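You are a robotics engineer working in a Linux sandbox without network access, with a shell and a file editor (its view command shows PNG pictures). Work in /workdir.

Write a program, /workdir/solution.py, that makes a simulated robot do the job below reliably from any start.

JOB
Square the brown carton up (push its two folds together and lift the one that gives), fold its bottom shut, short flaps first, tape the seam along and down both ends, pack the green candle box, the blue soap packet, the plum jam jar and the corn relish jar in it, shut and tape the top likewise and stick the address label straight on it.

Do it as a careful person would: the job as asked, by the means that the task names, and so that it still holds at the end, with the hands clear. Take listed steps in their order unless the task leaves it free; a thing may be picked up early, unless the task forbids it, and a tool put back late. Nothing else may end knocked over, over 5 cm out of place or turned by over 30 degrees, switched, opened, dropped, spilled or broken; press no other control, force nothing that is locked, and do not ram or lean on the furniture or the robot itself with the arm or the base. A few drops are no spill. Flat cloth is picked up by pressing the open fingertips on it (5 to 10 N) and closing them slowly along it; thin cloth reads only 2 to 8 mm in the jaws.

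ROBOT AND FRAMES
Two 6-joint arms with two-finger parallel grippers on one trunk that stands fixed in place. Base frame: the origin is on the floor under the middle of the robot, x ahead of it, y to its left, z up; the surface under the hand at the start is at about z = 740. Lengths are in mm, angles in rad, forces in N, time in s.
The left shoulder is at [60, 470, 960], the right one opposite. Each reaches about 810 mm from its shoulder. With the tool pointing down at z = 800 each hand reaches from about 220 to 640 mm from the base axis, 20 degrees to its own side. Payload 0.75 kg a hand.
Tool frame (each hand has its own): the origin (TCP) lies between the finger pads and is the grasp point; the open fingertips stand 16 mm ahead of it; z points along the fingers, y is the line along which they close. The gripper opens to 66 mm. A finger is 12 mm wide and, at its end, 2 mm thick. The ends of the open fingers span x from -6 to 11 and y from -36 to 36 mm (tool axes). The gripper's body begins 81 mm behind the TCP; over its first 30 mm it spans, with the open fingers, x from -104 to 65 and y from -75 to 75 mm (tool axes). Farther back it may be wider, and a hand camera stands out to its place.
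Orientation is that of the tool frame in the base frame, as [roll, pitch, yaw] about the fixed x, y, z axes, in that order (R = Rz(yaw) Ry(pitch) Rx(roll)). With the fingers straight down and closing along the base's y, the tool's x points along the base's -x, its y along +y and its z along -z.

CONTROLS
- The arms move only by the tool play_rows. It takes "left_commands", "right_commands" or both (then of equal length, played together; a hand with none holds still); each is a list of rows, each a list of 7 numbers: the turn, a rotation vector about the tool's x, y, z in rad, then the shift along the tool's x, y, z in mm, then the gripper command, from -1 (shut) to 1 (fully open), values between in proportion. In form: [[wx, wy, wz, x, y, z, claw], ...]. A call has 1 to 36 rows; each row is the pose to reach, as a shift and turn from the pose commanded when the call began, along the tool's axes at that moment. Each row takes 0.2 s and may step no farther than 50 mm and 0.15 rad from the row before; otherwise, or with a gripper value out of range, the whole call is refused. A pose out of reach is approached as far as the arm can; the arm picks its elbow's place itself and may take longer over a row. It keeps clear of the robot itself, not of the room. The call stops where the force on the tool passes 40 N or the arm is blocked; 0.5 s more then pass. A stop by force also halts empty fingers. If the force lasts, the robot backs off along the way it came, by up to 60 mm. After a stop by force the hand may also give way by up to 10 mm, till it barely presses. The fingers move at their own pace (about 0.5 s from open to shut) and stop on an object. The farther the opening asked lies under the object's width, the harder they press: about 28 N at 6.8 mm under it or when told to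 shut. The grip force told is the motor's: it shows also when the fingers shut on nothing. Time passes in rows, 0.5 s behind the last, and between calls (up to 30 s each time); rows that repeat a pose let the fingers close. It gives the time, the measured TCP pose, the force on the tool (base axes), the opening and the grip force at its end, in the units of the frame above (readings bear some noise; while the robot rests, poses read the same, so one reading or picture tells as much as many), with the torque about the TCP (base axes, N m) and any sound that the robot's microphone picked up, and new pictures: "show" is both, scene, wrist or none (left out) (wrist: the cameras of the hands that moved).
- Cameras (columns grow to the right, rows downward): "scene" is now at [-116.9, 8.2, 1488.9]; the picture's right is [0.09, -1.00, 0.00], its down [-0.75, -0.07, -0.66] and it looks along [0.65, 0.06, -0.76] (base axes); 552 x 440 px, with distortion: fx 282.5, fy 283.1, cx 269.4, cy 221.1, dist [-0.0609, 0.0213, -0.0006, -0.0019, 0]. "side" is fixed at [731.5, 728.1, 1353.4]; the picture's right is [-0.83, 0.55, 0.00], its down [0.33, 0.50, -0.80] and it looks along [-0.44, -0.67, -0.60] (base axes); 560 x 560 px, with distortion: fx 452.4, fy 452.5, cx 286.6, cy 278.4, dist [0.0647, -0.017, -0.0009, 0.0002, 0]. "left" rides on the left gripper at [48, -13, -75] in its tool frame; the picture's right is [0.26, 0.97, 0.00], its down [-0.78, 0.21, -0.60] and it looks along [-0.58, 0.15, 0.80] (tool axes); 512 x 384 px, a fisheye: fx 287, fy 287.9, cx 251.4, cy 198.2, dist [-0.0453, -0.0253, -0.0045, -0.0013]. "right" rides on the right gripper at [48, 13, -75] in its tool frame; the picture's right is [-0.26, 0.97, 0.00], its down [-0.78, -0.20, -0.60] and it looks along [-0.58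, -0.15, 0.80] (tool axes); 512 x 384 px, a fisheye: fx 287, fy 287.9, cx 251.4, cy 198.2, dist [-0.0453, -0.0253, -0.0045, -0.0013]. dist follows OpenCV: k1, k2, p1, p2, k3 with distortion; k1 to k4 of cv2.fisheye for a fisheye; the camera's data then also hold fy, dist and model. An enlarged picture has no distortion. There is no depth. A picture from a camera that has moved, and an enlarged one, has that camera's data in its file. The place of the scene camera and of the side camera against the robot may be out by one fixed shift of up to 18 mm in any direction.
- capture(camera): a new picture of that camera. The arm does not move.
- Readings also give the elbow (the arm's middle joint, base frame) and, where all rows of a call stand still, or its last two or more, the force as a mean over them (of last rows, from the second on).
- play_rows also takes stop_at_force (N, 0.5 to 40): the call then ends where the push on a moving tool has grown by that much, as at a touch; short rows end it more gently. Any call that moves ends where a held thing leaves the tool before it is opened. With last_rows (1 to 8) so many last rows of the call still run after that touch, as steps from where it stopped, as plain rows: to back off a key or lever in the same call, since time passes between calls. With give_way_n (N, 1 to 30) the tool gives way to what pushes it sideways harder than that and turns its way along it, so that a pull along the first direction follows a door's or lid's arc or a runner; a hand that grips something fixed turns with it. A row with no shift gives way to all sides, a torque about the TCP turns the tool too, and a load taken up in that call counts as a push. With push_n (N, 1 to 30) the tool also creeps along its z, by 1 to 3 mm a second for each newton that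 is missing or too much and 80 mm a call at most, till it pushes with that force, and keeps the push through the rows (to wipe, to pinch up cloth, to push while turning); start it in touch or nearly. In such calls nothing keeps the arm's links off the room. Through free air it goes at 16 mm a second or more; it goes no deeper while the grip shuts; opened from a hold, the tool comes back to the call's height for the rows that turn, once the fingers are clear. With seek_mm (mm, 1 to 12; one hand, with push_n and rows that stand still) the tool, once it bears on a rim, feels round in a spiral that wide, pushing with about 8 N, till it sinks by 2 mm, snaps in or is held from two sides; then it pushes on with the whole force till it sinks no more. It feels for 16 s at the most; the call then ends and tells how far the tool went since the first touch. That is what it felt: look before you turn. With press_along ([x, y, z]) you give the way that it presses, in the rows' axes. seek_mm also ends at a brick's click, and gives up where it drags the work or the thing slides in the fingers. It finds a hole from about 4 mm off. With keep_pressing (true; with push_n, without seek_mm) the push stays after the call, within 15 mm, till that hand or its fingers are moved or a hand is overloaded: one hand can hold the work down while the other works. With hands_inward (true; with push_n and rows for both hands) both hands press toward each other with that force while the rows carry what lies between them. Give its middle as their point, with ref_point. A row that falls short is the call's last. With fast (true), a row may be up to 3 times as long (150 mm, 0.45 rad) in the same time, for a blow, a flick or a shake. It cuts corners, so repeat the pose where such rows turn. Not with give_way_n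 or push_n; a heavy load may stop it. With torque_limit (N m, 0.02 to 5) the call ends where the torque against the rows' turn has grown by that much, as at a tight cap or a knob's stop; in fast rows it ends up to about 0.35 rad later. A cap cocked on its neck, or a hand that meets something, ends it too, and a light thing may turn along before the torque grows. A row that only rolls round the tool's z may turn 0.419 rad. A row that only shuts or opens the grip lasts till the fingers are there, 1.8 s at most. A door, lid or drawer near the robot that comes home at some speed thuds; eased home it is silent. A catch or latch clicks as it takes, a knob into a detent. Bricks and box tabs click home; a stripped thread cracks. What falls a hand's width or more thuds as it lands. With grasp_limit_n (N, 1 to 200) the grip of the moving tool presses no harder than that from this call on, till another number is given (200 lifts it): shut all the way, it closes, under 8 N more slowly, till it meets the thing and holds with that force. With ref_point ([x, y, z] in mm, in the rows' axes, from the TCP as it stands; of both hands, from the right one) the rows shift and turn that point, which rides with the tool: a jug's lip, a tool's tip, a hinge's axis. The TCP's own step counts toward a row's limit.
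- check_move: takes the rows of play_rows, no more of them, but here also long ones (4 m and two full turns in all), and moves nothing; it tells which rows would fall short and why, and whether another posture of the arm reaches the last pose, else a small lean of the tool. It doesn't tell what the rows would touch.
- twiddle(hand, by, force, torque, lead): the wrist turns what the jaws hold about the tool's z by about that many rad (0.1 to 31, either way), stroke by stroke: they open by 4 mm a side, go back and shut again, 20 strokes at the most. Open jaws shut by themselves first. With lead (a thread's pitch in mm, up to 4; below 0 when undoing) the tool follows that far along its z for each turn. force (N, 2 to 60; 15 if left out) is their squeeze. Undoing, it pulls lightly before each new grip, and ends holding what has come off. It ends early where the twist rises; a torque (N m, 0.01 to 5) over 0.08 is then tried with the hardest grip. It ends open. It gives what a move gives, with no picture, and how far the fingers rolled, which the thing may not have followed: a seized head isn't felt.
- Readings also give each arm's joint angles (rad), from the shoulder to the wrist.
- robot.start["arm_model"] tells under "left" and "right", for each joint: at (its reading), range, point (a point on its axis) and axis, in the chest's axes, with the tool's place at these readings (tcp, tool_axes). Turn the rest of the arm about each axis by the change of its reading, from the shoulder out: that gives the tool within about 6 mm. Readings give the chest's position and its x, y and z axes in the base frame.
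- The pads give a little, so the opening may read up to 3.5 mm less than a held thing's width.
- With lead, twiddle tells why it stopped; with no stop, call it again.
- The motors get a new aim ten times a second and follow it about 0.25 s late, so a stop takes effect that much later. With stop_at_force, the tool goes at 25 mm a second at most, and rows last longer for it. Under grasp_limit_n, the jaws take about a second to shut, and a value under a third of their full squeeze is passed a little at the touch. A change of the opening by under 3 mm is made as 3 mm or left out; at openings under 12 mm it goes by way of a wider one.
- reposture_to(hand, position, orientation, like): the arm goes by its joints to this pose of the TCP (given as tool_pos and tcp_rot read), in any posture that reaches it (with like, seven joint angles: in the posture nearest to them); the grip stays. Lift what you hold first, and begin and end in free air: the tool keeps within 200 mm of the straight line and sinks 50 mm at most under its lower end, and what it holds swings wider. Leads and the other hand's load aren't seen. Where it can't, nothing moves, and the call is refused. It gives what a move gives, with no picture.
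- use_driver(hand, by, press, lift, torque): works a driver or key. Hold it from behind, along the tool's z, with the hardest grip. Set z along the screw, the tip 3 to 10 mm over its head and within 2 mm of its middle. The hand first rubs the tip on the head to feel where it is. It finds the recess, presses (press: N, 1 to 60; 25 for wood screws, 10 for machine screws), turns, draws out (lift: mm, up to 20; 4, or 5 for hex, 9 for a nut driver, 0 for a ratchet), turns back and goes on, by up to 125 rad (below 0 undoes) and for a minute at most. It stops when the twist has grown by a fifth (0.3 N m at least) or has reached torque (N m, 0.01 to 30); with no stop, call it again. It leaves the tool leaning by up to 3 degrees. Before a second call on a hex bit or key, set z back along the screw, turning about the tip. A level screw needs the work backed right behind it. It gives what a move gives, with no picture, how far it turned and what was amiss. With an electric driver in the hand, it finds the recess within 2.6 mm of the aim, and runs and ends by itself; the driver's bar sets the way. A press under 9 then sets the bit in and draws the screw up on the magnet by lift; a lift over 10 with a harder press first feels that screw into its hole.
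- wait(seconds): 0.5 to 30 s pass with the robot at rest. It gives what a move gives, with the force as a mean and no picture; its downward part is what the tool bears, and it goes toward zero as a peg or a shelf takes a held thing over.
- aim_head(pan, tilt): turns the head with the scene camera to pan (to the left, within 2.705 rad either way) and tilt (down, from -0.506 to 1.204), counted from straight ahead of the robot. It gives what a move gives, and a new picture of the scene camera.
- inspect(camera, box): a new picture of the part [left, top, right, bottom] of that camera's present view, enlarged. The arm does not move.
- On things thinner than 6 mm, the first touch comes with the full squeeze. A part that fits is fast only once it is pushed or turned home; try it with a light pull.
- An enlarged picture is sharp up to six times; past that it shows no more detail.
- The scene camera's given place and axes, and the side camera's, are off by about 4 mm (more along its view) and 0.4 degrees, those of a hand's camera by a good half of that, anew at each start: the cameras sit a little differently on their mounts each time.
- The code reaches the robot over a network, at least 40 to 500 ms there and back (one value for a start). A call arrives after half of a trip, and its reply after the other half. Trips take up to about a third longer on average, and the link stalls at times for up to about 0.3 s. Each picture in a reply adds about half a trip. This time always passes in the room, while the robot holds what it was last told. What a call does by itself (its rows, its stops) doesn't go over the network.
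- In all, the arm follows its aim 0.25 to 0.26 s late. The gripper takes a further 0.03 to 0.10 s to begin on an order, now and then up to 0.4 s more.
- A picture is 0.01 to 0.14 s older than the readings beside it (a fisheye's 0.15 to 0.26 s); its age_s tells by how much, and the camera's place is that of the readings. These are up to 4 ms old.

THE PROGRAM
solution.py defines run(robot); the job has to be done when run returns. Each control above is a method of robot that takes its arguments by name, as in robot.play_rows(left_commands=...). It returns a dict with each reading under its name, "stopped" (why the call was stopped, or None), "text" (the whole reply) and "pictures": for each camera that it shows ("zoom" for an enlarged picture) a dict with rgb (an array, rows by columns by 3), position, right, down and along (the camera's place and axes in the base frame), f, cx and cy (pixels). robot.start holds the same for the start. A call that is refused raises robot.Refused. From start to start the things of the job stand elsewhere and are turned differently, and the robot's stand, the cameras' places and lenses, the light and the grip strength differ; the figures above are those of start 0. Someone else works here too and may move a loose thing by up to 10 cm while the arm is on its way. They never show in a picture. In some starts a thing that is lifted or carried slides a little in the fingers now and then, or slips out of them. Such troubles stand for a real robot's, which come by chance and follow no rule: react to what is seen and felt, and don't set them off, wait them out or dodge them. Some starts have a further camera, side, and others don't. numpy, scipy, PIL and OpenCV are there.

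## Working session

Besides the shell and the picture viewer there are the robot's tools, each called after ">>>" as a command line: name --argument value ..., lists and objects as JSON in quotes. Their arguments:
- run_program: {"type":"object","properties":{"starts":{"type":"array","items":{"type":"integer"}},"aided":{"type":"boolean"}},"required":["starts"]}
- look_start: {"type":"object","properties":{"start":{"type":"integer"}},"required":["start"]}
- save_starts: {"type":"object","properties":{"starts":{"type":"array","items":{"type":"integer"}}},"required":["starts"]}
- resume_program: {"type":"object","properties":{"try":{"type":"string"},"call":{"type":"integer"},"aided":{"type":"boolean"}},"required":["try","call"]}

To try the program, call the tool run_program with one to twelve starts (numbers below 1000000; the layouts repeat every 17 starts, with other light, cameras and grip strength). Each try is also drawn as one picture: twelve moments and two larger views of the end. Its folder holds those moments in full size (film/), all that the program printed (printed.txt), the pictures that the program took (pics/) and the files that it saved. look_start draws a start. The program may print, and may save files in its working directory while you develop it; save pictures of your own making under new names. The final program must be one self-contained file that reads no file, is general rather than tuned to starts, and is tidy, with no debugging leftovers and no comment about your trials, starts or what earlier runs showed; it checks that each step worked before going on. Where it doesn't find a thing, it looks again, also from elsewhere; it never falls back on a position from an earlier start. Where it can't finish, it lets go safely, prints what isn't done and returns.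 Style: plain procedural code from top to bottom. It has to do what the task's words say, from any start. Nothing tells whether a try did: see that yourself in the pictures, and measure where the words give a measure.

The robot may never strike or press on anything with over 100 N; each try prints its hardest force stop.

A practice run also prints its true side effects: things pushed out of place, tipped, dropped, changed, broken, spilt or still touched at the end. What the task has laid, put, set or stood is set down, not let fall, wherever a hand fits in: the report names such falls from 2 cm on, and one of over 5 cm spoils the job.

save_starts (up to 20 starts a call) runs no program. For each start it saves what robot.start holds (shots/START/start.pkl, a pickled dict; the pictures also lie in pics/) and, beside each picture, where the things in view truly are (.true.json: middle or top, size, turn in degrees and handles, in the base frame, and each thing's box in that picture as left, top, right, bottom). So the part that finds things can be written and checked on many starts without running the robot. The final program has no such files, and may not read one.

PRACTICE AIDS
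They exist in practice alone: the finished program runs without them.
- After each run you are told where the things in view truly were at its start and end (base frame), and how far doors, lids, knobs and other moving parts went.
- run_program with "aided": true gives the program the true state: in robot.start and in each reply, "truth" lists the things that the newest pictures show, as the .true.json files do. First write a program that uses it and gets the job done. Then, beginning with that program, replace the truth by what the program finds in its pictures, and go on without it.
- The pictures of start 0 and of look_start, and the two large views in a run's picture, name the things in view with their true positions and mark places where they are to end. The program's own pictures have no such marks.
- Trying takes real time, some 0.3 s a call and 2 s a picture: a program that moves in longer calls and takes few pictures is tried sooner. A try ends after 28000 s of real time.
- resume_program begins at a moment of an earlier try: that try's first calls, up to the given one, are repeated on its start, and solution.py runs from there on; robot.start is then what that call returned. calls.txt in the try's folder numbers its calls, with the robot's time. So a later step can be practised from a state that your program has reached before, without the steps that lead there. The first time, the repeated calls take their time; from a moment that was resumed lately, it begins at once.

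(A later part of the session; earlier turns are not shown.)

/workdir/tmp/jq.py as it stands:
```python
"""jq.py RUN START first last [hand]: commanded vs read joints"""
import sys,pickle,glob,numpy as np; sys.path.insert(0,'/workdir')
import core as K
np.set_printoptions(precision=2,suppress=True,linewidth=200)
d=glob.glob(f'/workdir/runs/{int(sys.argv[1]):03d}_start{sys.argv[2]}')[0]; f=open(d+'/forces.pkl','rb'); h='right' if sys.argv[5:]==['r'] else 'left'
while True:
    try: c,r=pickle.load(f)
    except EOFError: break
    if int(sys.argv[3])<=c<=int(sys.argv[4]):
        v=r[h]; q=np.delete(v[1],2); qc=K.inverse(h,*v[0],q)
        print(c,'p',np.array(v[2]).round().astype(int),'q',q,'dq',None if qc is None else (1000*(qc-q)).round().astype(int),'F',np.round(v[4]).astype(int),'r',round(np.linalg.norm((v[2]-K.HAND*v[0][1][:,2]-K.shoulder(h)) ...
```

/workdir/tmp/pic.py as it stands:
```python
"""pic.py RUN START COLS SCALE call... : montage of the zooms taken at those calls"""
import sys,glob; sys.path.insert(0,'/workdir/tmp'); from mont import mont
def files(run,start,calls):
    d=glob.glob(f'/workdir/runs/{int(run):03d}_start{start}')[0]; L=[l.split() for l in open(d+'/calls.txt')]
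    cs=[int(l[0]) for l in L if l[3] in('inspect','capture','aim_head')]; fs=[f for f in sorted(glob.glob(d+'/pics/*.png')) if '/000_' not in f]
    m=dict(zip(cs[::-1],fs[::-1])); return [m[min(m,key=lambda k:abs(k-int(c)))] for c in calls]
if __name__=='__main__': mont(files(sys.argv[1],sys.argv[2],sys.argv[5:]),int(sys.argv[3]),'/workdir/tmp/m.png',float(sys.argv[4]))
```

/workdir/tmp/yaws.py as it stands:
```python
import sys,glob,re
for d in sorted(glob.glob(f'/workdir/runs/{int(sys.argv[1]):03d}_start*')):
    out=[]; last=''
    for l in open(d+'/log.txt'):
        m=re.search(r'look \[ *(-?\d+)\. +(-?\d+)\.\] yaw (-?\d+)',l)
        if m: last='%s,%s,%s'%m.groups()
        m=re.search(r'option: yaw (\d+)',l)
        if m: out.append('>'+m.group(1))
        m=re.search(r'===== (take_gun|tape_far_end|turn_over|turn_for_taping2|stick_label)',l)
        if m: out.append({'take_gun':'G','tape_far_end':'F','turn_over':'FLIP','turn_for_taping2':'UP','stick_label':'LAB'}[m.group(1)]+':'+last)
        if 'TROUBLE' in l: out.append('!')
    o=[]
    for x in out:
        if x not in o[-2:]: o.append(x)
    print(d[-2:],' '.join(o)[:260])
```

```bash
cd /workdir && sed -n '/===== open_carton/,$p' runs/094_start62/log.txt | sed 's/  */ /g' | grep -v " option [0-9]" | cut -c1-170 | head -48
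```

```text
[47 101.9] ===== open_carton
[50 110.7] saw relish [272. 309. -0.] m 0.78 err [-1. -3. 0.]
[53 114.9] saw relish [271. 309. 0.] m 0.69 err [-2. -3. 0.]
[59 122.3] option: slide corn relish jar [271.1 309.1] [271.1 534.1] 85.0 [3, 161]
[62 133.2] ===== free_carton()
[62 133.2] option: drag [44.7 44.8 0. ]
[64 139.0] look [332. -31.] yaw 100 wall 2 m 0.94 err [-5. 1. -0. 0.] 
[77 153.6] dragged l: e=[-0.7 -2.3 -2.2] F=[-0. -0. -4.] gap=66 r: e=[-7.7 -2.3 -0.6] F=[-10. -10. 21.] gap=50
[79 154.9] look [367. 11.] yaw 99 wall 2 m 0.95 err [-6. -0. 0. 0.] 
[79 154.9] ===== square_up()
[83 169.8] look [367. 11.] yaw 99 wall 2 m 0.92 err [-6. -0. 0. 0.] 
[92 179.1] touch -0.5 5.7
[109 195.4] look [367. 11.] yaw 99 wall 2 m 0.96 err [-6. -0. 0. 0.] 
[112 198.2] look [367. 11.] yaw 99 wall 2 m 0.90 err [-6. -0. 0. 0.] 
[121 207.4] touch -0.6 5.5
[138 224.1] look [367. 11.] yaw 99 wall 2 m 0.95 err [-6. -0. 0. 0.] 
[141 227.1] look [367. 11.] yaw 99 wall 2 m 0.91 err [-6. -0. 0. 0.] 
[150 236.4] touch -0.7 5.1
[167 252.7] look [367. 11.] yaw 99 wall 2 m 0.96 err [-6. -0. 0. 0.] 
[170 255.5] look [367. 11.] yaw 99 wall 2 m 0.91 err [-6. -0. 0. 0.] 
[179 264.7] touch -0.5 5.4
[196 281.2] look [367. 11.] yaw 99 wall 2 m 0.95 err [-6. -0. 0. 0.] 
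[199 284.0] look [367. 11.] yaw 99 wall 2 m 0.90 err [-6. -0. 0. 0.] 
[209 294.3] touch -0.6 5.3
[226 310.6] look [367. 11.] yaw 99 wall 2 m 0.96 err [-6. -0. 0. 0.] 
[229 313.7] look [367. 11.] yaw 99 wall 2 m 0.91 err [-6. -0. 0. 0.] 
[238 322.9] touch -0.6 4.7
[255 339.2] look [367. 11.] yaw 99 wall 2 m 0.96 err [-6. -0. 0. 0.] 
[255 339.2] TROUBLE no fold gives open_carton:1372 g:2355 square_up:1269
[263 361.1] marks [10927. 10929. 10961. 8739. 6789.]
[264 361.1] look [367. 11.] yaw 99 wall 2 m 0.96 err [-6. -0. 0. 0.] 
[265 361.1] saw tape [ 513. 444. -100.] m 0.69 err [-4. -1. -0.]
[265 361.1] saw candle [351. 439. -91.] m 0.80 err [-8. 2. 1.]
[265 361.1] saw soap [ 360. 341. -176.] m 0.64 err [-3. 1. 5.]
[265 361.1] saw jam [275. 439. -0.] m 0.58 err [-7. -1. 0.]
[265 361.1] saw relish [261. 533. -0.] m 0.65 err [-8. -0. 0.]
[265 361.1] ===== free_carton()
[265 361.1] ===== square_up()
[268 374.3] look [367. 11.] yaw 99 wall 2 m 0.90 err [-6. -0. 0. 0.] 
[278 384.5] touch -0.7 4.3
[295 400.9] look [367. 11.] yaw 99 wall 2 m 0.96 err [-6. -0. 0. 0.] 
[298 403.7] look [367. 11.] yaw 99 wall 2 m 0.90 err [-6. -0. 0. 0.] 
[307 413.1] touch -0.6 5.2
[324 429.8] look [367. 11.] yaw 99 wall 2 m 0.95 err [-6. -0. 0. 0.] 
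[327 432.8] look [367. 11.] yaw 99 wall 2 m 0.89 err [-7. -0. 0. 0.] 
[336 442.0] touch -0.6 4.4
[353 458.5] look [367. 11.] yaw 99 wall 2 m 0.96 err [-7. -0. 0. 0.] 
[356 461.3] look [367. 11.] yaw 99 wall 2 m 0.92 err [-6. -0. -0. 0.] 
```

```bash
cd /workdir && export OMP_NUM_THREADS=1; for d in runs/09[34]_start*; do echo -n "${d: -2}: "; grep -h "touch" $d/log.txt | head -3 | awk '{printf "%s/%s  ",$4,$5}'; grep -h "square_up right option" $d/log.txt | head -3 | tail -1 | cut -d' ' -f6-; done; python3 tmp/jq.py 94 62 83 100 r | cut -c1-130; python3 tmp/pic.py 94 62 2 1 83 109
```

```text
36: -0.7/-9.0  square_up right option 0/1 margin 0.68 q4 0.66 elbow 1.41 {'feeder': 11}
38: -0.1/-9.6  square_up right option 0/1 margin 0.58 q4 0.75 elbow 1.18 {}
39: 0.7/-10.1  square_up right option 0/1 margin 0.23 q4 0.49 elbow 1.47 {'feeder': 5}
41: 0.6/-7.7  square_up right option 0/1 margin 0.73 q4 0.54 elbow 1.43 {}
43: -1.7/-10.7  square_up right option 0/1 margin 0.79 q4 0.45 elbow 1.47 {}
44: -2.4/-11.4  square_up right option 0/1 margin 0.74 q4 0.58 elbow 1.50 {'feeder': 2}
45: -1.0/-8.8  square_up right option 0/1 margin 0.21 q4 0.60 elbow 1.27 {'feeder': 12}
46: 0.1/-10.7  square_up right option 0/1 margin 0.59 q4 0.67 elbow 1.10 {}
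47: 1.4/-10.2  square_up right option 0/1 margin 0.70 q4 0.49 elbow 1.25 {}
48: -0.3/-9.1  square_up right option 0/1 margin 0.67 q4 0.74 elbow 1.47 {}
49: -0.1/-7.0  square_up right option 0/1 margin 0.51 q4 0.87 elbow 1.07 {}
50: 0.5/-9.9  square_up right option 0/1 margin 0.69 q4 0.56 elbow 1.32 {}
51: -1.1/-11.1  square_up right option 0/1 margin 0.60 q4 0.71 elbow 1.16 {}
52: -0.3/-10.8  square_up right option 0/1 margin 0.61 q4 0.66 elbow 1.14 {}
53: 0.1/-9.5  square_up right option 0/1 margin 0.69 q4 0.66 elbow 1.42 {'feeder': 11}
54: 0.9/-9.0  square_up right option 0/1 margin 0.73 q4 0.59 elbow 1.49 {}
56: -0.3/-11.0  square_up right option 0/1 margin 0.75 q4 0.50 elbow 1.43 {'feeder': 8}
57: -0.3/-10.6  square_up right option 0/1 margin 0.74 q4 0.46 elbow 1.78 {}
59: -0.3/-10.5  square_up right option 0/1 margin 0.44 q4 1.01 elbow 1.05 {}
60: -0.7/-10.2  square_up right option 0/1 margin 0.79 q4 0.45 elbow 1.47 {}
61: -1.8/-11.0  square_up right option 0/1 margin 0.74 q4 0.58 elbow 1.50 {'feeder': 1}
62: -0.5/5.7  -0.6/5.5  -0.7/5.1  square_up right option 0/1 margin 0.57 q4 0.75 elbow 1.11 {'feeder': 0}
65: -1.3/-8.8  square_up right option 0/1 margin 0.66 q4 0.75 elbow 1.45 {}
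66: -1.0/-7.9  square_up right option 0/1 margin 0.51 q4 0.86 elbow 1.07 {}
84 p [ 423 -181  827] q [0.56 0.49 1.71 0.34 0.84 0.21] dq [  0 -22   0 -14   1  10] F [ 2  3 -3] r 433
85 p [ 424 -182  821] q [0.57 0.51 1.7  0.32 0.85 0.22] dq [  5  15  -9 -18   0  11] F [-4 -2  0] r 443
86 p [ 422 -181  779] q [0.57 0.6  1.72 0.35 0.75 0.17] dq [  0  18   1 -10  -8   4] F [1 1 2] r 442
87 p [ 422 -181  777] q [0.57 0.6  1.72 0.36 0.74 0.17] dq [  0  20   0 -11  -9   2] F [-1 -1  5] r 442
88 p [ 422 -181  776] q [0.57 0.6  1.72 0.36 0.74 0.17] dq [  0  26   1  -8 -12  -1] F [-1 -5 16] r 442
89 p [ 422 -180  777] q [0.57 0.6  1.71 0.36 0.75 0.17] dq [  2   1  -7 -19  -3  14] F [-3 -2  0] r 439
90 p [ 422 -180  777] q [0.57 0.6  1.71 0.36 0.75 0.17] dq [  2   1  -7 -19  -3  14] F [-2 -1 -1] r 438
91 p [ 422 -180  777] q [0.57 0.6  1.71 0.36 0.75 0.17] dq [  2   1  -7 -19  -3  14] F [-1 -1 -1] r 439
92 p [ 422 -180  777] q [0.57 0.6  1.71 0.36 0.75 0.17] dq [  2   1  -7 -19  -3  14] F [-1 -3  0] r 438
93 p [ 424 -180  786] q [0.57 0.58 1.71 0.35 0.77 0.18] dq [  2 -22 -10 -18   4  13] F [-1  0 -3] r 436
94 p [ 421 -174  784] q [0.59 0.59 1.7  0.34 0.77 0.19] dq [  3  18 -13 -20   7  22] F [-3 -3  1] r 445
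95 p [ 420 -165  787] q [0.6  0.6  1.68 0.34 0.78 0.21] dq [  1  15  -8 -20   3  17] F [-4 -3  0] r 450
96 p [ 420 -163  787] q [0.61 0.6  1.67 0.34 0.78 0.22] dq [  2  17  -9 -19   2  18] F [-3 -3  1] r 450
97 p [ 420 -160  787] q [0.61 0.61 1.66 0.34 0.78 0.23] dq [  3  15  -7 -19   3  18] F [-4 -2  0] r 452
98 p [ 419 -157  787] q [0.62 0.61 1.66 0.33 0.78 0.24] dq [  3  18 -10 -18   3  18] F [-4 -3  0] r 453
99 p [ 418 -154  787] q [0.63 0.61 1.66 0.33 0.78 0.24] dq [  2  17 -12 -20   4  19] F [-4 -4  1] r 454
100 p [ 418 -152  788] q [0.63 0.61 1.65 0.33 0.79 0.25] dq [  3  18 -10 -18   3  19] F [-4 -4  0] r 456
```

View /workdir/tmp/m.png

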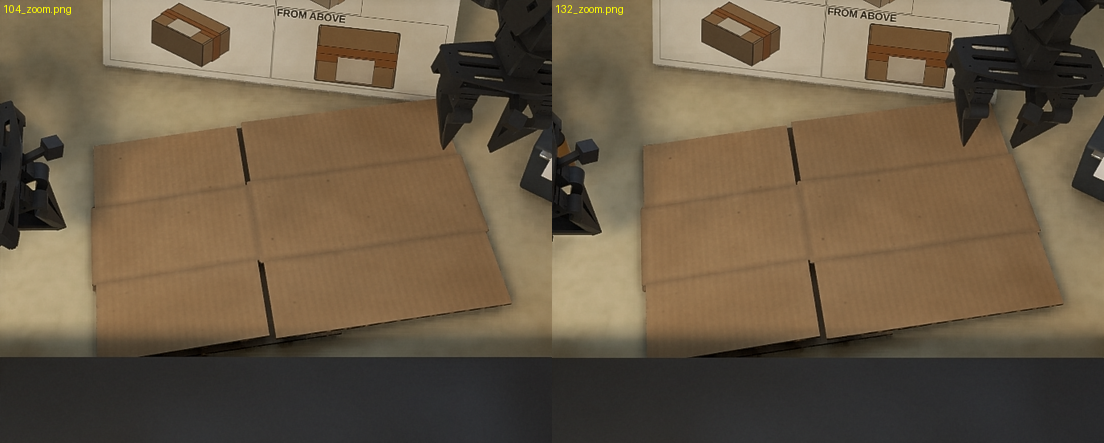

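```bash
cd /workdir && export OMP_NUM_THREADS=1; for d in runs/09[34]_start*; do grep -q "gone" $d/log.txt || continue; echo -n "${d: -2}: "; sed -n '/===== stick_label/,$p' $d/log.txt | grep -A1 " held l\| gone l" | head -5 | sed 's/  */ /g; s/^\[[0-9. ]*\]//; s/ r: e=.*//; s/gone l.*//; s/gap=2.//; s/\.0\b//g' | tr -d '\n'; echo; done; python3 tmp/pic.py 94 57 3 0.75 557 563 567 576 579 587
```

```text
38:  held l: e=[ 2.2 -1.2 9.9] F=[0. 1. 9.]  label [ 11. -44. 11.] -90 24 [845, 864]  label [ 10. -44. 5.] -90 5 [845, 852]
41:  held l: e=[ 3.4 -1.3 9.1] F=[-0. 0. 9.]  label [ 6. -41. 12.] -91 26 [845, 865]  label [ 5. -41. 4.] -91 5 [845, 849]
46:  held l: e=[ 8.5 -0.5 7.1] F=[ 2. -3. 6.]  label [ 2. -52. 12.] -91 27 [845, 865]  label [ 1. -52. 3.] -91 2 [845, 847]
50:  held l: e=[ 1.9 -2. 4.2] F=[-1. 3. 8.]  label [ -1. -37. 10.] -90 18 [845, 862]  label [ -2. -39. 5.] -88 6 [845, 851]
52:  held l: e=[ 1.1 -0.2 3.5] F=[0. 0. 7.]  label [ -1. -39. 16.] -89 33 [845, 873]  label [ 0. -42. 4.] -89 5 [845, 849]
53:  held l: e=[-2. -1.3 5.4] F=[ 1. -2. 8.]  label [ 2. -46. 16.] -90 35 [845, 874]  label [ 4. -48. 6.] -90 6 [845, 853]
54:  held l: e=[3.7 0.3 9.7] F=[-0. -1. 8.]  label [ 3. -42. 12.] -91 25 [845, 865]  label [ 3. -43. 3.] -86 3 [845, 847]
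56:  held l: e=[2.3 0.4 2.7] F=[-4. 5. 5.]  label [ -3. -44. 10.] -90 21 [845, 862]  label [ -4. -45. 2.] -89 0 [845, 845]
57:  held l: e=[ 2. -0.5 5.7] F=[1. 1. 6.]  label [ 10. -48. 10.] -90 16 [845, 861]  label [ -2. -103. 10.] -85 10 [845, 861]
59:  held l: e=[ 3.3 -0.3 6.8] F=[-1. 2. 9.]  label [ -5. -42. 13.] -90 32 [845, 868]  label [ -7. -42. 5.] -90 6 [845, 851]
60:  held l: e=[ 3.5 -2.5 9.2] F=[-2. 4. 5.]  label [ 6. -36. 12.] -91 24 [845, 865]  label [ 5. -38. 5.] -87 6 [845, 851]
61:  held l: e=[-0.7 -0.5 3.6] F=[-3. 4. 6.]  label [ 12. -40. 17.] -89 37 [845, 875]  label [ 14. -43. 8.] -89 9 [845, 858]
65:  held l: e=[ 1.2 -1. 3.2] F=[-4. 7. 6.]  label [ 1. -46. 16.] -90 35 [845, 874]  label [ 3. -48. 3.] -89 4 [845, 848]
66:  held l: e=[0.9 1. 2.5] F=[-3. 2. 5.]  label [ -1. -40. 13.] -88 27 [845, 868]  label [-18. -87. 9.] -74 7 [845, 860]
```

View /workdir/tmp/m.png

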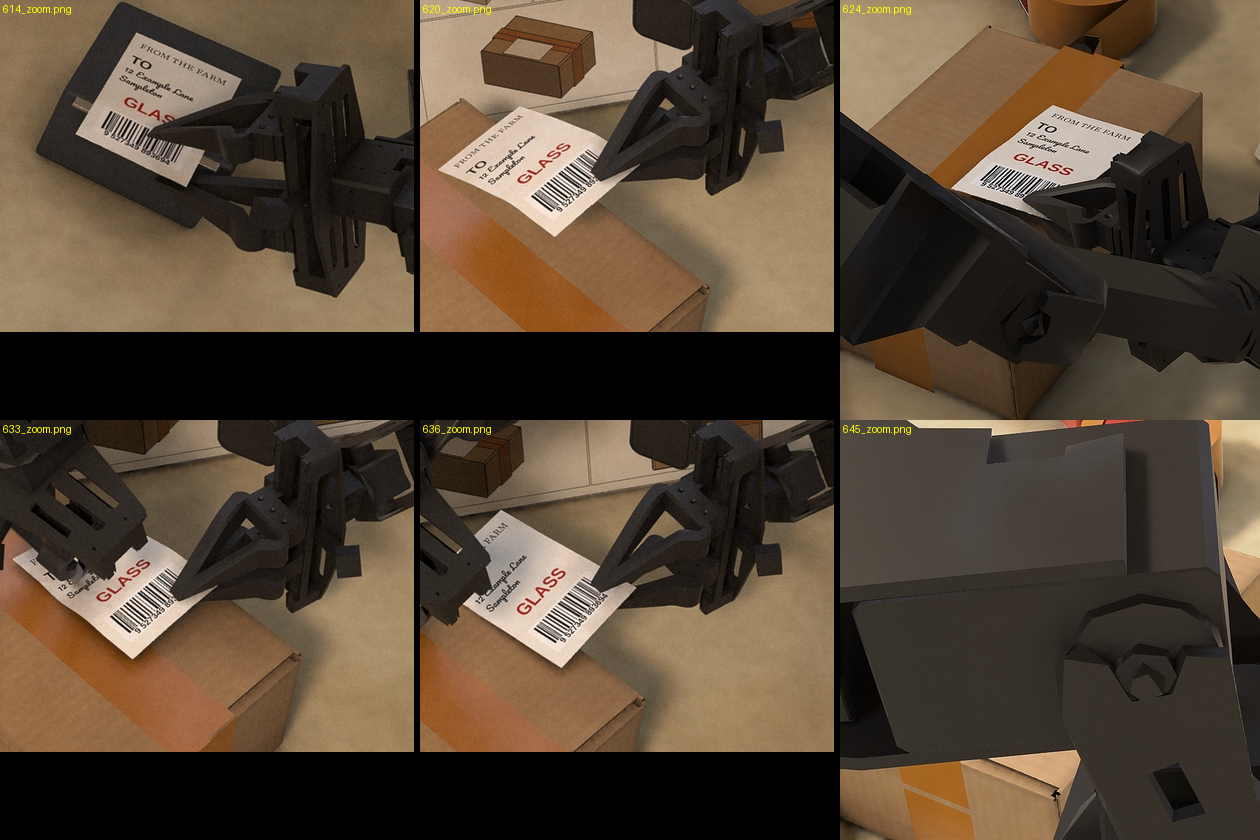

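```bash
cd /workdir && export OMP_NUM_THREADS=1; for d in runs/09[0-4]_start*; do awk -v d=${d: -11} '/=====/{st=$0} /!!.*held thing/{sub(/.*=====/,"",st); l=$0; sub(/: the held.*/,"",l); print d, st, l}' $d/log.txt; done | cut -c1-150; grep -h "saw address" runs/09[0-4]*/log.txt | sed 's/.* m \([0-9.]*\).*/\1/' | sort -n | head -20 | tr '\n' ' '; python3 tmp/jq.py 94 51 420 426 | cut -c1-130; python3 tmp/pic.py 94 51 2 1 418 434
```

```text
090_start17  fold_bottom_short_flaps [229 422.4] !! ['stopped in row 1 (left hand)
090_start25  fold_bottom_short_flaps [174 365.7] !! ['stopped in row 24 (right hand)
090_start27  tape_far_end() [301 578.9] !! ["left hand out of reach, approached as far as the arm can: row 16 (row 16: the arm can't take that pose fr
090_start33  fold_bottom_short_flaps [151 262.9] !! ['stopped in row 29 (left hand)
090_start33  fold_bottom_short_flaps [152 270.6] !! ['stopped in row 2 (left hand)
091_start19  tape_far_end() [271 515.4] !! ["left hand out of reach, approached as far as the arm can: row 2 (row 2: the arm can't take that pose from
091_start25  tape_far_end() [274 584.9] !! ['stopped in row 10 (left hand)
091_start33  tape_far_end() [688 1235.3] !! ['stopped in row 6 (left hand)
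093_start36  tape_far_end() # [524 891.7] !! ['stopped in row 3 (left hand)
093_start36  tape_far_end() # [536 906.7] !! ['stopped in row 3 (left hand)
093_start36  tape_far_end() # [537 908.3] !! ['stopped in row 1 (left hand)
093_start39  fold_bottom_short_flaps [174 297.8] !! ['stopped in row 1 (right hand)
093_start43  pack,'green candle box' [363 719.6] !! ['stopped in row 6 (left hand)
093_start43  put_gun_back() # [566 1073.2] !! ['stopped in row 6 (left hand)
093_start44  pack,'blue soap packet' [392 797.5] !! ['stopped in row 5 (left hand)
093_start47  put_gun_back() # [564 1124.9] !! ['stopped in row 3 (left hand)
093_start50  fold_bottom_short_flaps [152 247.1] !! ['stopped in row 24 (right hand)
094_start51  fold_bottom_short_flaps [207 315.7] !! ['stopped in row 24 (right hand)
094_start51  fold_bottom_short_flaps [208 322.0] !! ['stopped in row 1 (right hand)
094_start51  pack,'plum jam jar' [425 725.8] !! ['heard: thud', 'stopped in row 7 (left hand)
094_start53  fold_bottom_short_flaps [162 315.8] !! ['stopped in row 1 (right hand)
094_start61  fold_bottom_short_flaps [196 338.0] !! ['stopped in row 1 (right hand)
0.39 0.48 0.82 0.82 0.83 0.84 0.84 0.84 0.84 0.84 0.84 0.85 0.85 0.85 0.86 0.86 0.86 0.86 0.86 0.86 420 p [295 460 870] q [ 0.23 -0.21  2.51 -0.31  0.8  -1.65] dq [  9 -37  -6  18  -5   7] F [ 0  0 -3] r 211
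421 p [294 460 870] q [ 0.23 -0.21  2.51 -0.31  0.8  -1.65] dq [  7 -37  11  12  -5  12] F [ 4 -1 -1] r 213
422 p [294 460 800] q [ 0.23  0.05  2.58 -0.47  0.51 -1.46] dq [ 10  -8  13   4 -18  21] F [1 0 2] r 217
423 p [294 461 800] q [ 0.23  0.05  2.58 -0.47  0.5  -1.45] dq [ 10 -12  13   9 -16  14] F [ 0 -2  6] r 217
424 p [292 460 907] q [ 0.23 -0.3   2.44 -0.27  0.97 -1.7 ] dq [  5 -47  -5  13   4   2] F [ 1  0 -6] r 210
425 p [371 380 954] q [ 0.46 -0.16  2.16 -0.36  0.99 -1.59] dq [ 538  498 -770   28  158  391] F [-1  1 -1] r 243
426 p [371 380 954] q [ 0.46 -0.16  2.16 -0.36  0.99 -1.59] dq [-1  1  0  1 -1  1] F [0 1 0] r 283
```

View /workdir/tmp/m.png

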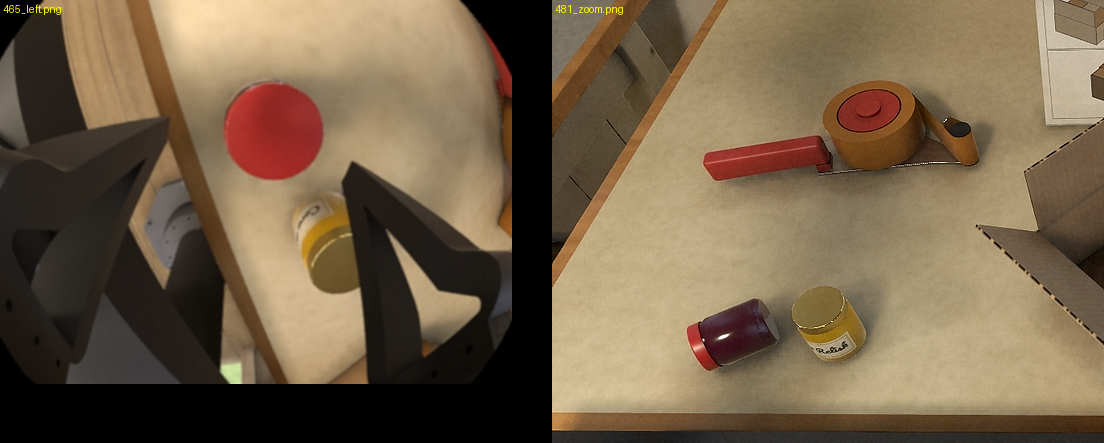

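```bash
cd /workdir && export OMP_NUM_THREADS=1; python3 tmp/yaws.py 94; grep -n -B7 "TROUBLE" runs/094_start59/log.txt | sed 's/  */ /g; s/(the readings.*measured one//' | cut -c1-230
```

```text
51 >34 G:359,15,35 F:359,14,35 FLIP:355,16,35 UP:353,-4,24 >42 !
52 >34 G:374,8,35 F:374,7,35 FLIP:382,13,37 UP:380,2,23 >42 G:378,7,45 F:378,7,46 LAB:376,13,43
53 >34 G:382,7,34 F:381,5,34 FLIP:392,15,36 UP:383,2,23 >42 G:385,11,46 F:386,10,47 LAB:383,10,45
54 >34 G:363,9,37 F:363,5,37 FLIP:364,11,39 UP:362,2,24 >42 G:371,4,44 F:370,3,45 LAB:369,10,42
56 >42 G:368,7,46 F:366,4,46 FLIP:363,5,35 UP:376,4,25 >48 G:367,2,50 F:367,2,51 LAB:367,10,48
57 >34 G:364,6,36 F:364,4,36 FLIP:368,11,37 UP:366,1,25 >42 G:372,3,45 F:372,2,45 LAB:372,8,43 !
59 ! >34 G:391,2,36 F:389,0,36 FLIP:394,0,35 UP:393,-0,24 >42 G:395,8,45 F:394,9,45 ! LAB:395,10,44
60 >34 G:395,14,35 F:394,11,35 FLIP:391,21,34 UP:387,-0,24 >42 G:392,6,45 F:392,5,47 LAB:390,6,45
61 >34 G:381,18,35 F:380,16,35 FLIP:377,18,35 UP:388,1,24 >42 G:389,5,46 F:388,4,47 LAB:390,9,46
62 !
65 >34 G:371,2,34 F:370,-0,35 FLIP:377,7,36 UP:371,5,23 >42 G:368,-2,43 F:367,-3,43 LAB:367,3,41
66 >34 G:364,8,32 F:362,6,32 FLIP:367,11,33 UP:369,-0,23 >42 G:372,-1,46 F:371,-3,46 LAB:369,4,43 !
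98-[171 303.5] creased l: e=[-0.3 -0.7 0.6] F=[ 6. -4. -1.] gap=8 r: e=[ 0.9 -0.6 0.5] F=[-1. -4. 1.] gap=56
99-[173 309.6] fold_bottom_short_flaps right option 1/10 margin 0.93 q4 0.60 elbow 1.37 {}
100-[175 315.0] look [433. 13.] yaw 59 wall 85 m 0.36 err [19. 19. 0. 16.] 
101-[176 315.0] look [417. -3.] yaw 58 wall 70 m 0.58 err [ 3. 3. -1. 1.] 
102-[176 315.0] fold_bottom_short_flaps right option 1/10 margin 0.93 q4 0.61 elbow 1.36 {}
103-[178 318.0] look [422. -3.] yaw 58 wall 70 m 0.56 err [ 1. 3. -1. 0.] 
104-[183 321.5] !! ['stopped in row 17 (right hand): the force on the tool passed its limit at 55 N ']
105:[183 325.4] TROUBLE stopped in row 17 (right hand): the force on the tool passed its limit at 55 N  fold_bottom_short_flaps:1493 crease:1464 move:282 play:275
--
357-[577 1064.7] roller [122. 3. -25.] lag [-10, -3, -2] F [-6, 5, 8] 23.6 heard: snap
358-[578 1067.5] roller [167. 34. 50.] lag [-2, -4, -1] F [-2, 5, 5] 23.4 
359-[579 1068.8] ===== put_gun_back() #
360-[579 1068.8] put_gun_back left option 0/4 margin 0.18 q4 0.73 elbow 0.84 {}
361-[583 1072.5] held [ 6. -2. 1. 1. -4. 0.] m 0.64 roller [344. 34. 107.] err c [-5. 6. -0.] h [ 7. 3. -3.]
362-[583 1072.5] put_gun_back left option 0/4 margin 0.19 q4 0.84 elbow 0.87 {}
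363-[586 1079.1] !! ['stopped in row 4 (left hand): the force on the tool passed its limit at 40 N ']
364:[586 1080.4] TROUBLE stopped in row 4 (left hand): the force on the tool passed its limit at 40 N  seal:2222 tape_seam:1811 g:2355 put_gun_back:1775 move:282 play:275
```

```bash
cd /workdir && export OMP_NUM_THREADS=1; sed -n 84,140p runs/094_start59/log.txt | grep -v "saw " | sed 's/  */ /g; s/(the readings.*measured one//; s/fold_bottom_short_flaps//' | cut -c1-150; python3 tmp/jq.py 94 59 584 592 | cut -c1-130; python3 tmp/pic.py 94 59 3 0.75 161 168 175
```

```text
[148 253.5] look [362. -19.] yaw 32 wall 83 m 0.55 err [ 8. 3. -1. -3.] tilt=86 z=814 fbf=4
[148 253.5]  right option 0/2 margin 0.96 q4 0.58 elbow 1.75 {}
[150 260.4] look [386. -7.] yaw 29 wall 87 m 0.64 err [32. 16. -4. 1.] tilt=86 z=815 fbf=4
[150 260.4]  right option 0/2 margin 0.93 q4 0.60 elbow 1.69 {}
[152 261.7] look [370. -15.] yaw 35 wall 82 m 0.61 err [ 6. 5. -1. -4.] tilt=87 z=818 fbf=4 rbf=2
[152 261.7]  right option 0/2 margin 0.96 q4 0.51 elbow 1.78 {}
[154 263.0] look [361. -21.] yaw 34 wall 81 m 0.64 err [ 5. 3. -1. -5.] tilt=88 z=819 fbf=3
[157 270.9] look [377. -8.] yaw 33 wall 94 m 0.65 err [-13. -31. -2. -31.] tilt=90 z=820 
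[160 278.6]  left option 7/10 margin 0.41 q4 1.03 elbow 0.56 {}
[162 282.4] look [387. 7.] yaw 39 wall 99 m 0.75 err [-1. 1. -0. 0.] lbf=2
[162 282.4]  left option 5/10 margin 0.22 q4 1.16 elbow 0.47 {}
[164 283.9] look [409. 5.] yaw 51 wall 92 m 0.75 err [ 7. 2. 1. -1.] ftf=6
[164 283.9]  left option 2/10 margin 0.44 q4 1.24 elbow 0.40 {}
[167 294.4] look [408. 5.] yaw 53 wall 91 m 0.75 err [ 0. 1. -0. -0.] 
[171 303.5] creased l: e=[-0.3 -0.7 0.6] F=[ 6. -4. -1.] gap=8 r: e=[ 0.9 -0.6 0.5] F=[-1. -4. 1.] gap=56
[173 309.6]  right option 1/10 margin 0.93 q4 0.60 elbow 1.37 {}
[175 315.0] look [433. 13.] yaw 59 wall 85 m 0.36 err [19. 19. 0. 16.] 
[176 315.0] look [417. -3.] yaw 58 wall 70 m 0.58 err [ 3. 3. -1. 1.] 
[176 315.0]  right option 1/10 margin 0.93 q4 0.61 elbow 1.36 {}
[178 318.0] look [422. -3.] yaw 58 wall 70 m 0.56 err [ 1. 3. -1. 0.] 
[183 321.5] !! ['stopped in row 17 (right hand): the force on the tool passed its limit at 55 N ']
[183 325.4] TROUBLE stopped in row 17 (right hand): the force on the tool passed its limit at 55 N  :1493 crease:1464 move:282 play:275
[189 341.7] marks [8104.]
[190 341.7] look [420. -35.] yaw 53 wall 88 m 0.65 err [21. 20. -0. 18.] 
[191 341.7]  left option 0/12 margin 0.21 q4 1.57 elbow 0.26 {}
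[193 350.5] look [420. -35.] yaw 53 wall 88 m 0.72 err [ 1. 2. -0. 1.] rbf=71
[201 358.6] look [390. 1.] yaw 35 wall 89 m 0.78 err [1. 3. 0. 1.] tilt=89 z=826 rbf=71
[201 358.6]  right option 0/2 margin 0.96 q4 0.48 elbow 1.75 {}
[203 366.4] look [389. -0.] yaw 35 wall 87 m 0.66 err [-0. 1. 0. -0.] rbf=71
[210 377.7] look [391. 1.] yaw 35 wall 89 m 0.69 err [ 1. 2. -0. 1.] rbf=114
[213 384.4]  left option 7/10 margin 0.41 q4 1.03 elbow 0.56 {}
[215 389.1] look [390. 0.] yaw 35 wall 88 m 0.87 err [-0. 1. -0. 0.] rbf=71
[219 398.3] creased l: e=[ 2.1 -0.8 4.1] F=[ 7. -3. 0.] gap=13 r: e=[-1.5 -1.3 -4.7] F=[-2. -4. 1.] gap=56
[221 404.5]  right option 1/10 margin 0.68 q4 0.68 elbow 1.36 {}
[223 409.3] look [385. -1.] yaw 38 wall 89 m 0.78 err [-2. 2. -0. 1.] lbf=96 rbf=70
[225 415.9] creased l: e=[0.4 0.5 4.7] F=[ 3. -2. -1.] gap=66 r: e=[-0.2 1.3 1.6] F=[ 1. 4. -1.] gap=12
[227 420.3] look [389. -1.] yaw 38 wall 89 m 0.82 err [-3. 3. -1. 1.] lbf=88 rbf=89
[227 420.3] ===== turn_for_taping
[227 420.3] option: yaw 34
[227 420.3] ===== seal
[227 420.3] ===== fold_long_flaps()
[227 420.3] fold_long_flaps left option 4/8 margin 0.81 q4 0.61 elbow 1.47 {}
[228 426.3] fold_long_flaps right option 0/1 margin 0.46 q4 0.66 elbow 0.87 {}
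[230 432.0] look [389. -1.] yaw 39 wall 89 m 0.87 err [-2. 2. -0. 1.] lbf=88 rbf=89
[235 440.8] folded l: e=[ 1.6 -2.1 8.5] F=[-1. 2. 7.] gap=0 r: e=[ 9.7 -4.4 10.7] F=[ 4. -3. 6.] gap=0
[236 440.8] true [398. -3.] yaw 39 wall 88 bbf=86 fbf=90 lbf=90 rbf=90
[239 445.6] holding l: e=[ 0.8 -4.1 7.7] F=[-1. 2. 5.] gap=0 r: e=[ 6.3 -1.3 12.1] F=[9. 4. 7.] gap=66
[241 447.4] look [391. 2.] yaw 36 wall 90 m 0.86 err [-1. 2. -1. 1.] bbf=89 fbf=90 lbf=90 rbf=90
[241 447.4] marks [12744. 11852. 10255.]
[241 447.4] ===== take_gun()
[241 447.4] take_gun left option 0/4 margin 0.23 q4 0.64 elbow 0.84 {}
584 p [ 613  288 1077] q [ 0.26  0.36  1.91 -0.23 -0.95  0.4 ] dq [  8  10  -6   9  -3 -10] F [ 1  0 -2] r 391
585 p [ 642  316 1028] q [ 0.58  0.67  1.3   1.52 -1.25 -0.67] dq [  1 119  15  90  13  41] F [-6  6 34] r 518
586 p [ 640  327 1024] q [ 0.56  0.67  1.24  1.65 -1.27 -0.71] dq [-282  258 -142 1198  195 -251] F [ 3 -1 -3] r 586
587 p [ 640  327 1024] q [ 0.56  0.67  1.24  1.65 -1.27 -0.71] dq [ 0  2  0 -1 -1  2] F [ 1  0 -2] r 516
588 p [ 640  327 1024] q [ 0.56  0.67  1.24  1.65 -1.27 -0.71] dq [ 0  2  0 -1 -1  2] F [ 1  0 -3] r 516
589 p [ 639  325 1024] q [ 0.57  0.67  1.24  1.65 -1.27 -0.71] dq [  0   8 -12   2   3   4] F [-7  4 -5] r 515
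590 p [ 541  425 1028] q [ 0.48  0.26  1.93  1.5  -1.18 -0.39] dq [ -3 -34   0   5   1   2] F [ 4 -3 -6] r 378
591 p [ 540  426 1067] q [ 0.48  0.18  1.89  1.56 -1.18 -0.53] dq [ -1 -30 -24  12   1 -10] F [-1 -1 -7] r 375
592 p [ 608  280 1161] q [ 0.18  0.24  1.77 -0.63 -0.84  0.75] dq [ -3  11 -21  -4   7  24] F [-5  0 -3] r 402
```

View /workdir/tmp/m.png

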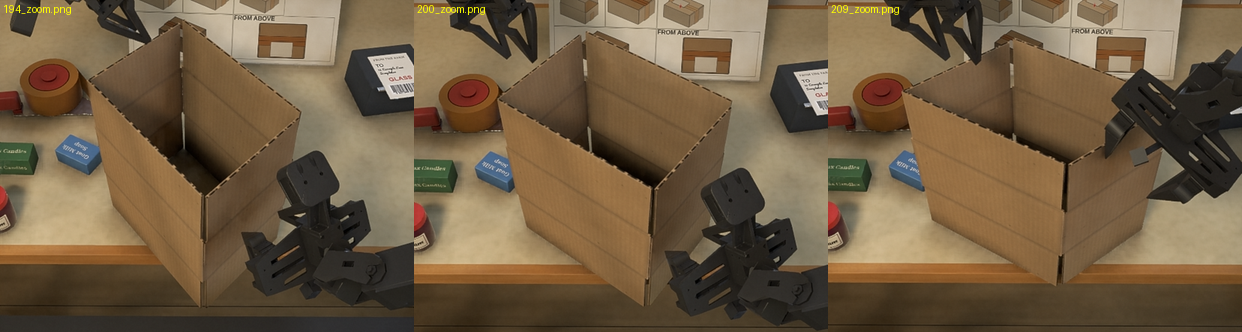

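```bash
cd /workdir && export OMP_NUM_THREADS=1; sed -n 70,84p runs/094_start59/log.txt | grep -v "saw " | sed 's/  */ /g; s/(the readings.*measured one//; s/fold_bottom_short_flaps//' | cut -c1-150; sed -n 365,372p runs/094_start59/log.txt | sed 's/  */ /g'| cut -c1-150;  grep "saw tape\|saw leaf" runs/094_start59/log.txt | sed 's/  */ /g'; python3 tmp/jq.py 94 59 593 602 | cut -c1-130; for d in runs/09[34]_start*; do echo -n "${d: -2}:"; grep -B1 "===== fold_bottom" $d/log.txt | head -1 | sed 's/  */ /g; s/^\[[0-9. ]*\] look//'; done; ls runs/094_start59/film; python3 tmp/pic.py 94 59 2 1 583 596
```

```text
[116 202.1] look [ 491. -127.] yaw 110 wall 115 m 0.83 err [2. 2. 0. 0.] 
[121 207.1] left holds l: e=[-1.8 1.2 -2.7] F=[ 2. -2. 5.] gap=0 r: e=[-2.2 -6.1 -7. ] F=[-1. -0. -2.] gap=66
[123 208.6] look [ 496. -138.] yaw 111 wall 124 m 0.81 err [1. 3. 1. 0.] 
[123 208.6] stand_up right option 18/36 margin 0.11 q4 0.35 elbow 1.37 {}
[125 215.0] look [ 496. -138.] yaw 111 wall 124 m 0.73 err [1. 3. 1. 1.] 
[128 219.0] pinched l: e=[-1.9 1.4 -4.1] F=[ 2. -2. 6.] gap=0 r: e=[-1.3 2.2 1.9] F=[ 2. 0. -5.] gap=3
[136 240.1] look [324. 65.] yaw 33 wall 68 m 0.36 err [ 14. 10. -1. -15.] tilt=83 z=799 
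[137 240.1] look [316. 55.] yaw 33 wall 85 m 0.49 err [ 7. 0. -1. 2.] tilt=83 z=799 
[138 240.1] look [323. 56.] yaw 33 wall 80 m 0.50 err [14. 1. -1. -3.] tilt=83 z=799 
[138 240.1] ===== 
[138 240.1]  left option 0/12 margin 0.57 q4 1.43 elbow 0.91 {}
[140 245.9] look [327. 70.] yaw 30 wall 83 m 0.33 err [17. 15. -4. -0.] tilt=83 z=799 ftf=2
[141 245.9] look [325. 70.] yaw 30 wall 80 m 0.39 err [16. 16. -4. -3.] tilt=83 z=799 ftf=2
[142 245.9] look [320. 62.] yaw 32 wall 73 m 0.54 err [ 10. 8. -2. -10.] tilt=83 z=799 ftf=2
[148 253.5] look [362. -19.] yaw 32 wall 83 m 0.55 err [ 8. 3. -1. -3.] tilt=86 z=814 fbf=4
[591 1086.7] ===== put_gun_back() #
[591 1086.7] put_gun_back left option 0/4 margin 0.19 q4 0.75 elbow 0.87 {}
[596 1093.5] held [ 75. -9. 4. 3. -11. 2.] m 0.60 roller [345. -13. 52.] err c [-6. 8. 5.] h [-8. 9. 4.]
[596 1093.5] put_gun_back left option 0/4 margin 0.20 q4 0.74 elbow 1.11 {}
[605 1116.2] !! ["left hand out of reach, approached as far as the arm can: row 23 (row 23: the arm can't take that pose from this posture; short by 2
[607 1127.5] marks [5355. 5251. 3136.]
[608 1127.5] look [395. 10.] yaw 44 wall 91 m 0.86 err [3. 5. 0. 3.] 
[609 1127.5] saw tape [650. 302. -79.] m 0.71
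[6 10.5] saw tape [646. 316. -83.] m 0.74
[8 10.5] saw leaflet [862. -63. -3.] m 0.54
[45 95.3] saw tape [656. 310. -82.] m 0.70
[47 95.3] saw leaflet [874. -72. -5.] m 0.35
[191 341.7] saw tape [656. 310. -82.] m 0.70
[245 461.1] saw tape [655. 311. -81.] m 0.85 err [1. 1. 1.]
[330 616.3] saw tape [645. 308. -76.] m 0.68
[512 957.0] saw tape [644. 309. -76.] m 0.84 err [2. 1. 1.]
[609 1127.5] saw tape [650. 302. -79.] m 0.71
[616 1140.6] saw tape [650. 302. -79.] m 0.72
593 p [ 609  282 1158] q [ 0.17  0.25  1.77 -0.65 -0.84  0.77] dq [-2  8  0  3 20 25] F [ 0 -1 -3] r 400
594 p [ 608  285 1160] q [ 0.17  0.24  1.78 -0.64 -0.84  0.78] dq [  0 -38  -6   7  21  21] F [ 6 -1 -5] r 399
595 p [ 607  282 1163] q [ 0.18  0.24  1.77 -0.64 -0.83  0.76] dq [  4  11 -25  -1  19  18] F [-6  1 -4] r 399
597 p [ 603  311 1145] q [ 0.19  0.19  1.9  -0.36 -0.82  0.53] dq [ 6  7 -3 14 13 10] F [ 1  0 -2] r 376
598 p [ 620  353 1008] q [ 0.54  0.57  1.44  1.65 -1.21 -0.66] dq [ -3  17  -4  19  -7 -16] F [-5  3  2] r 488
599 p [601 428 801] q [ 0.17  0.77  1.3   2.83 -0.96 -1.02] dq [-3  9  4  1 -2 -1] F [-7  2  0] r 518
600 p [603 427 802] q [ 0.17  0.77  1.29  2.83 -0.96 -1.02] dq [-3  9  9 -6 -2  3] F [-6  1  0] r 519
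601 p [598 428 885] q [ 0.17  0.63  1.26  2.86 -1.13 -1.08] dq [ -3 -27 -11  -4 -22  -3] F [ 0  0 -4] r 507
602 p [592 417 914] q [ 0.19  0.58  1.23  2.87 -1.2  -1.09] dq [  2 -24 -10  -1 -21  -4] F [-1  0 -2] r 504
36: [390. -9.] yaw 33 wall 85 m 0.93 err [-1. 4. -0. 1.] btf=2
38: [331. 52.] yaw 35 wall 85 m 0.94 err [-6. 2. -0. 1.] 
39: [365. -1.] yaw 35 wall 85 m 0.92 err [ 0. -0. 0. 1.] btf=2
41: [364. -9.] yaw 28 wall 85 m 0.90 err [-3. -0. -0. 1.] bbf=-5
43: [368. -11.] yaw 29 wall 87 m 0.90 err [-5. -2. -1. 1.] btf=2
44: [392. -9.] yaw 29 wall 86 m 0.89 err [-5. -3. -0. 0.] btf=2
45: [369. -10.] yaw 29 wall 85 m 0.91 err [-4. 1. -0. 0.] btf=2
46: [370. -4.] yaw 26 wall 87 m 0.91 err [-5. 7. 0. 1.] btf=2
47: [357. 18.] yaw 26 wall 86 m 0.90 err [-7. -2. -0. 1.] 
48: [367. -7.] yaw 30 wall 87 m 0.96 err [ 0. 5. -0. 0.] btf=2
49: [351. -2.] yaw 46 wall 85 m 0.93 err [ 5. -0. -0. 1.] btf=2
50: [373. -4.] yaw 32 wall 85 m 0.91 err [ 6. -4. -1. 1.] btf=2
51: [310. 69.] yaw 33 wall 83 m 0.91 err [-8. -2. -1. 0.] 
52: [369. -10.] yaw 36 wall 86 m 0.89 err [ 2. 1. -0. 1.] btf=2
53: [369. 32.] yaw 24 wall 85 m 0.86 err [ 0. 4. -0. 1.] 
54: [313. 66.] yaw 36 wall 81 m 0.87 err [-0. 1. -1. 0.] 
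56: [378. 0.] yaw 26 wall 85 m 0.90 err [5. 3. 0. 0.] btf=2
57: [318. 68.] yaw 33 wall 86 m 0.91 err [-7. -3. -1. 1.] 
59: [323. 56.] yaw 33 wall 80 m 0.50 err [14. 1. -1. -3.] tilt=83 z=799 
60: [386. -7.] yaw 33 wall 84 m 0.89 err [-1. -3. -1. 1.] btf=2
61: [386. -4.] yaw 28 wall 84 m 0.91 err [-5. -2. -0. 0.] bbf=-3
62:65: [370. -8.] yaw 29 wall 86 m 0.95 err [1. 5. 0. 0.] btf=2
66: [352. -10.] yaw 43 wall 84 m 0.94 err [ 3. 1. -0. 1.] btf=2
00_0s.png
01_30s.png
02_78s.png
03_118s.png
04_171s.png
05_260s.png
06_410s.png
07_571s.png
08_713s.png
09_841s.png
10_1042s.png
11_1210s.png
```

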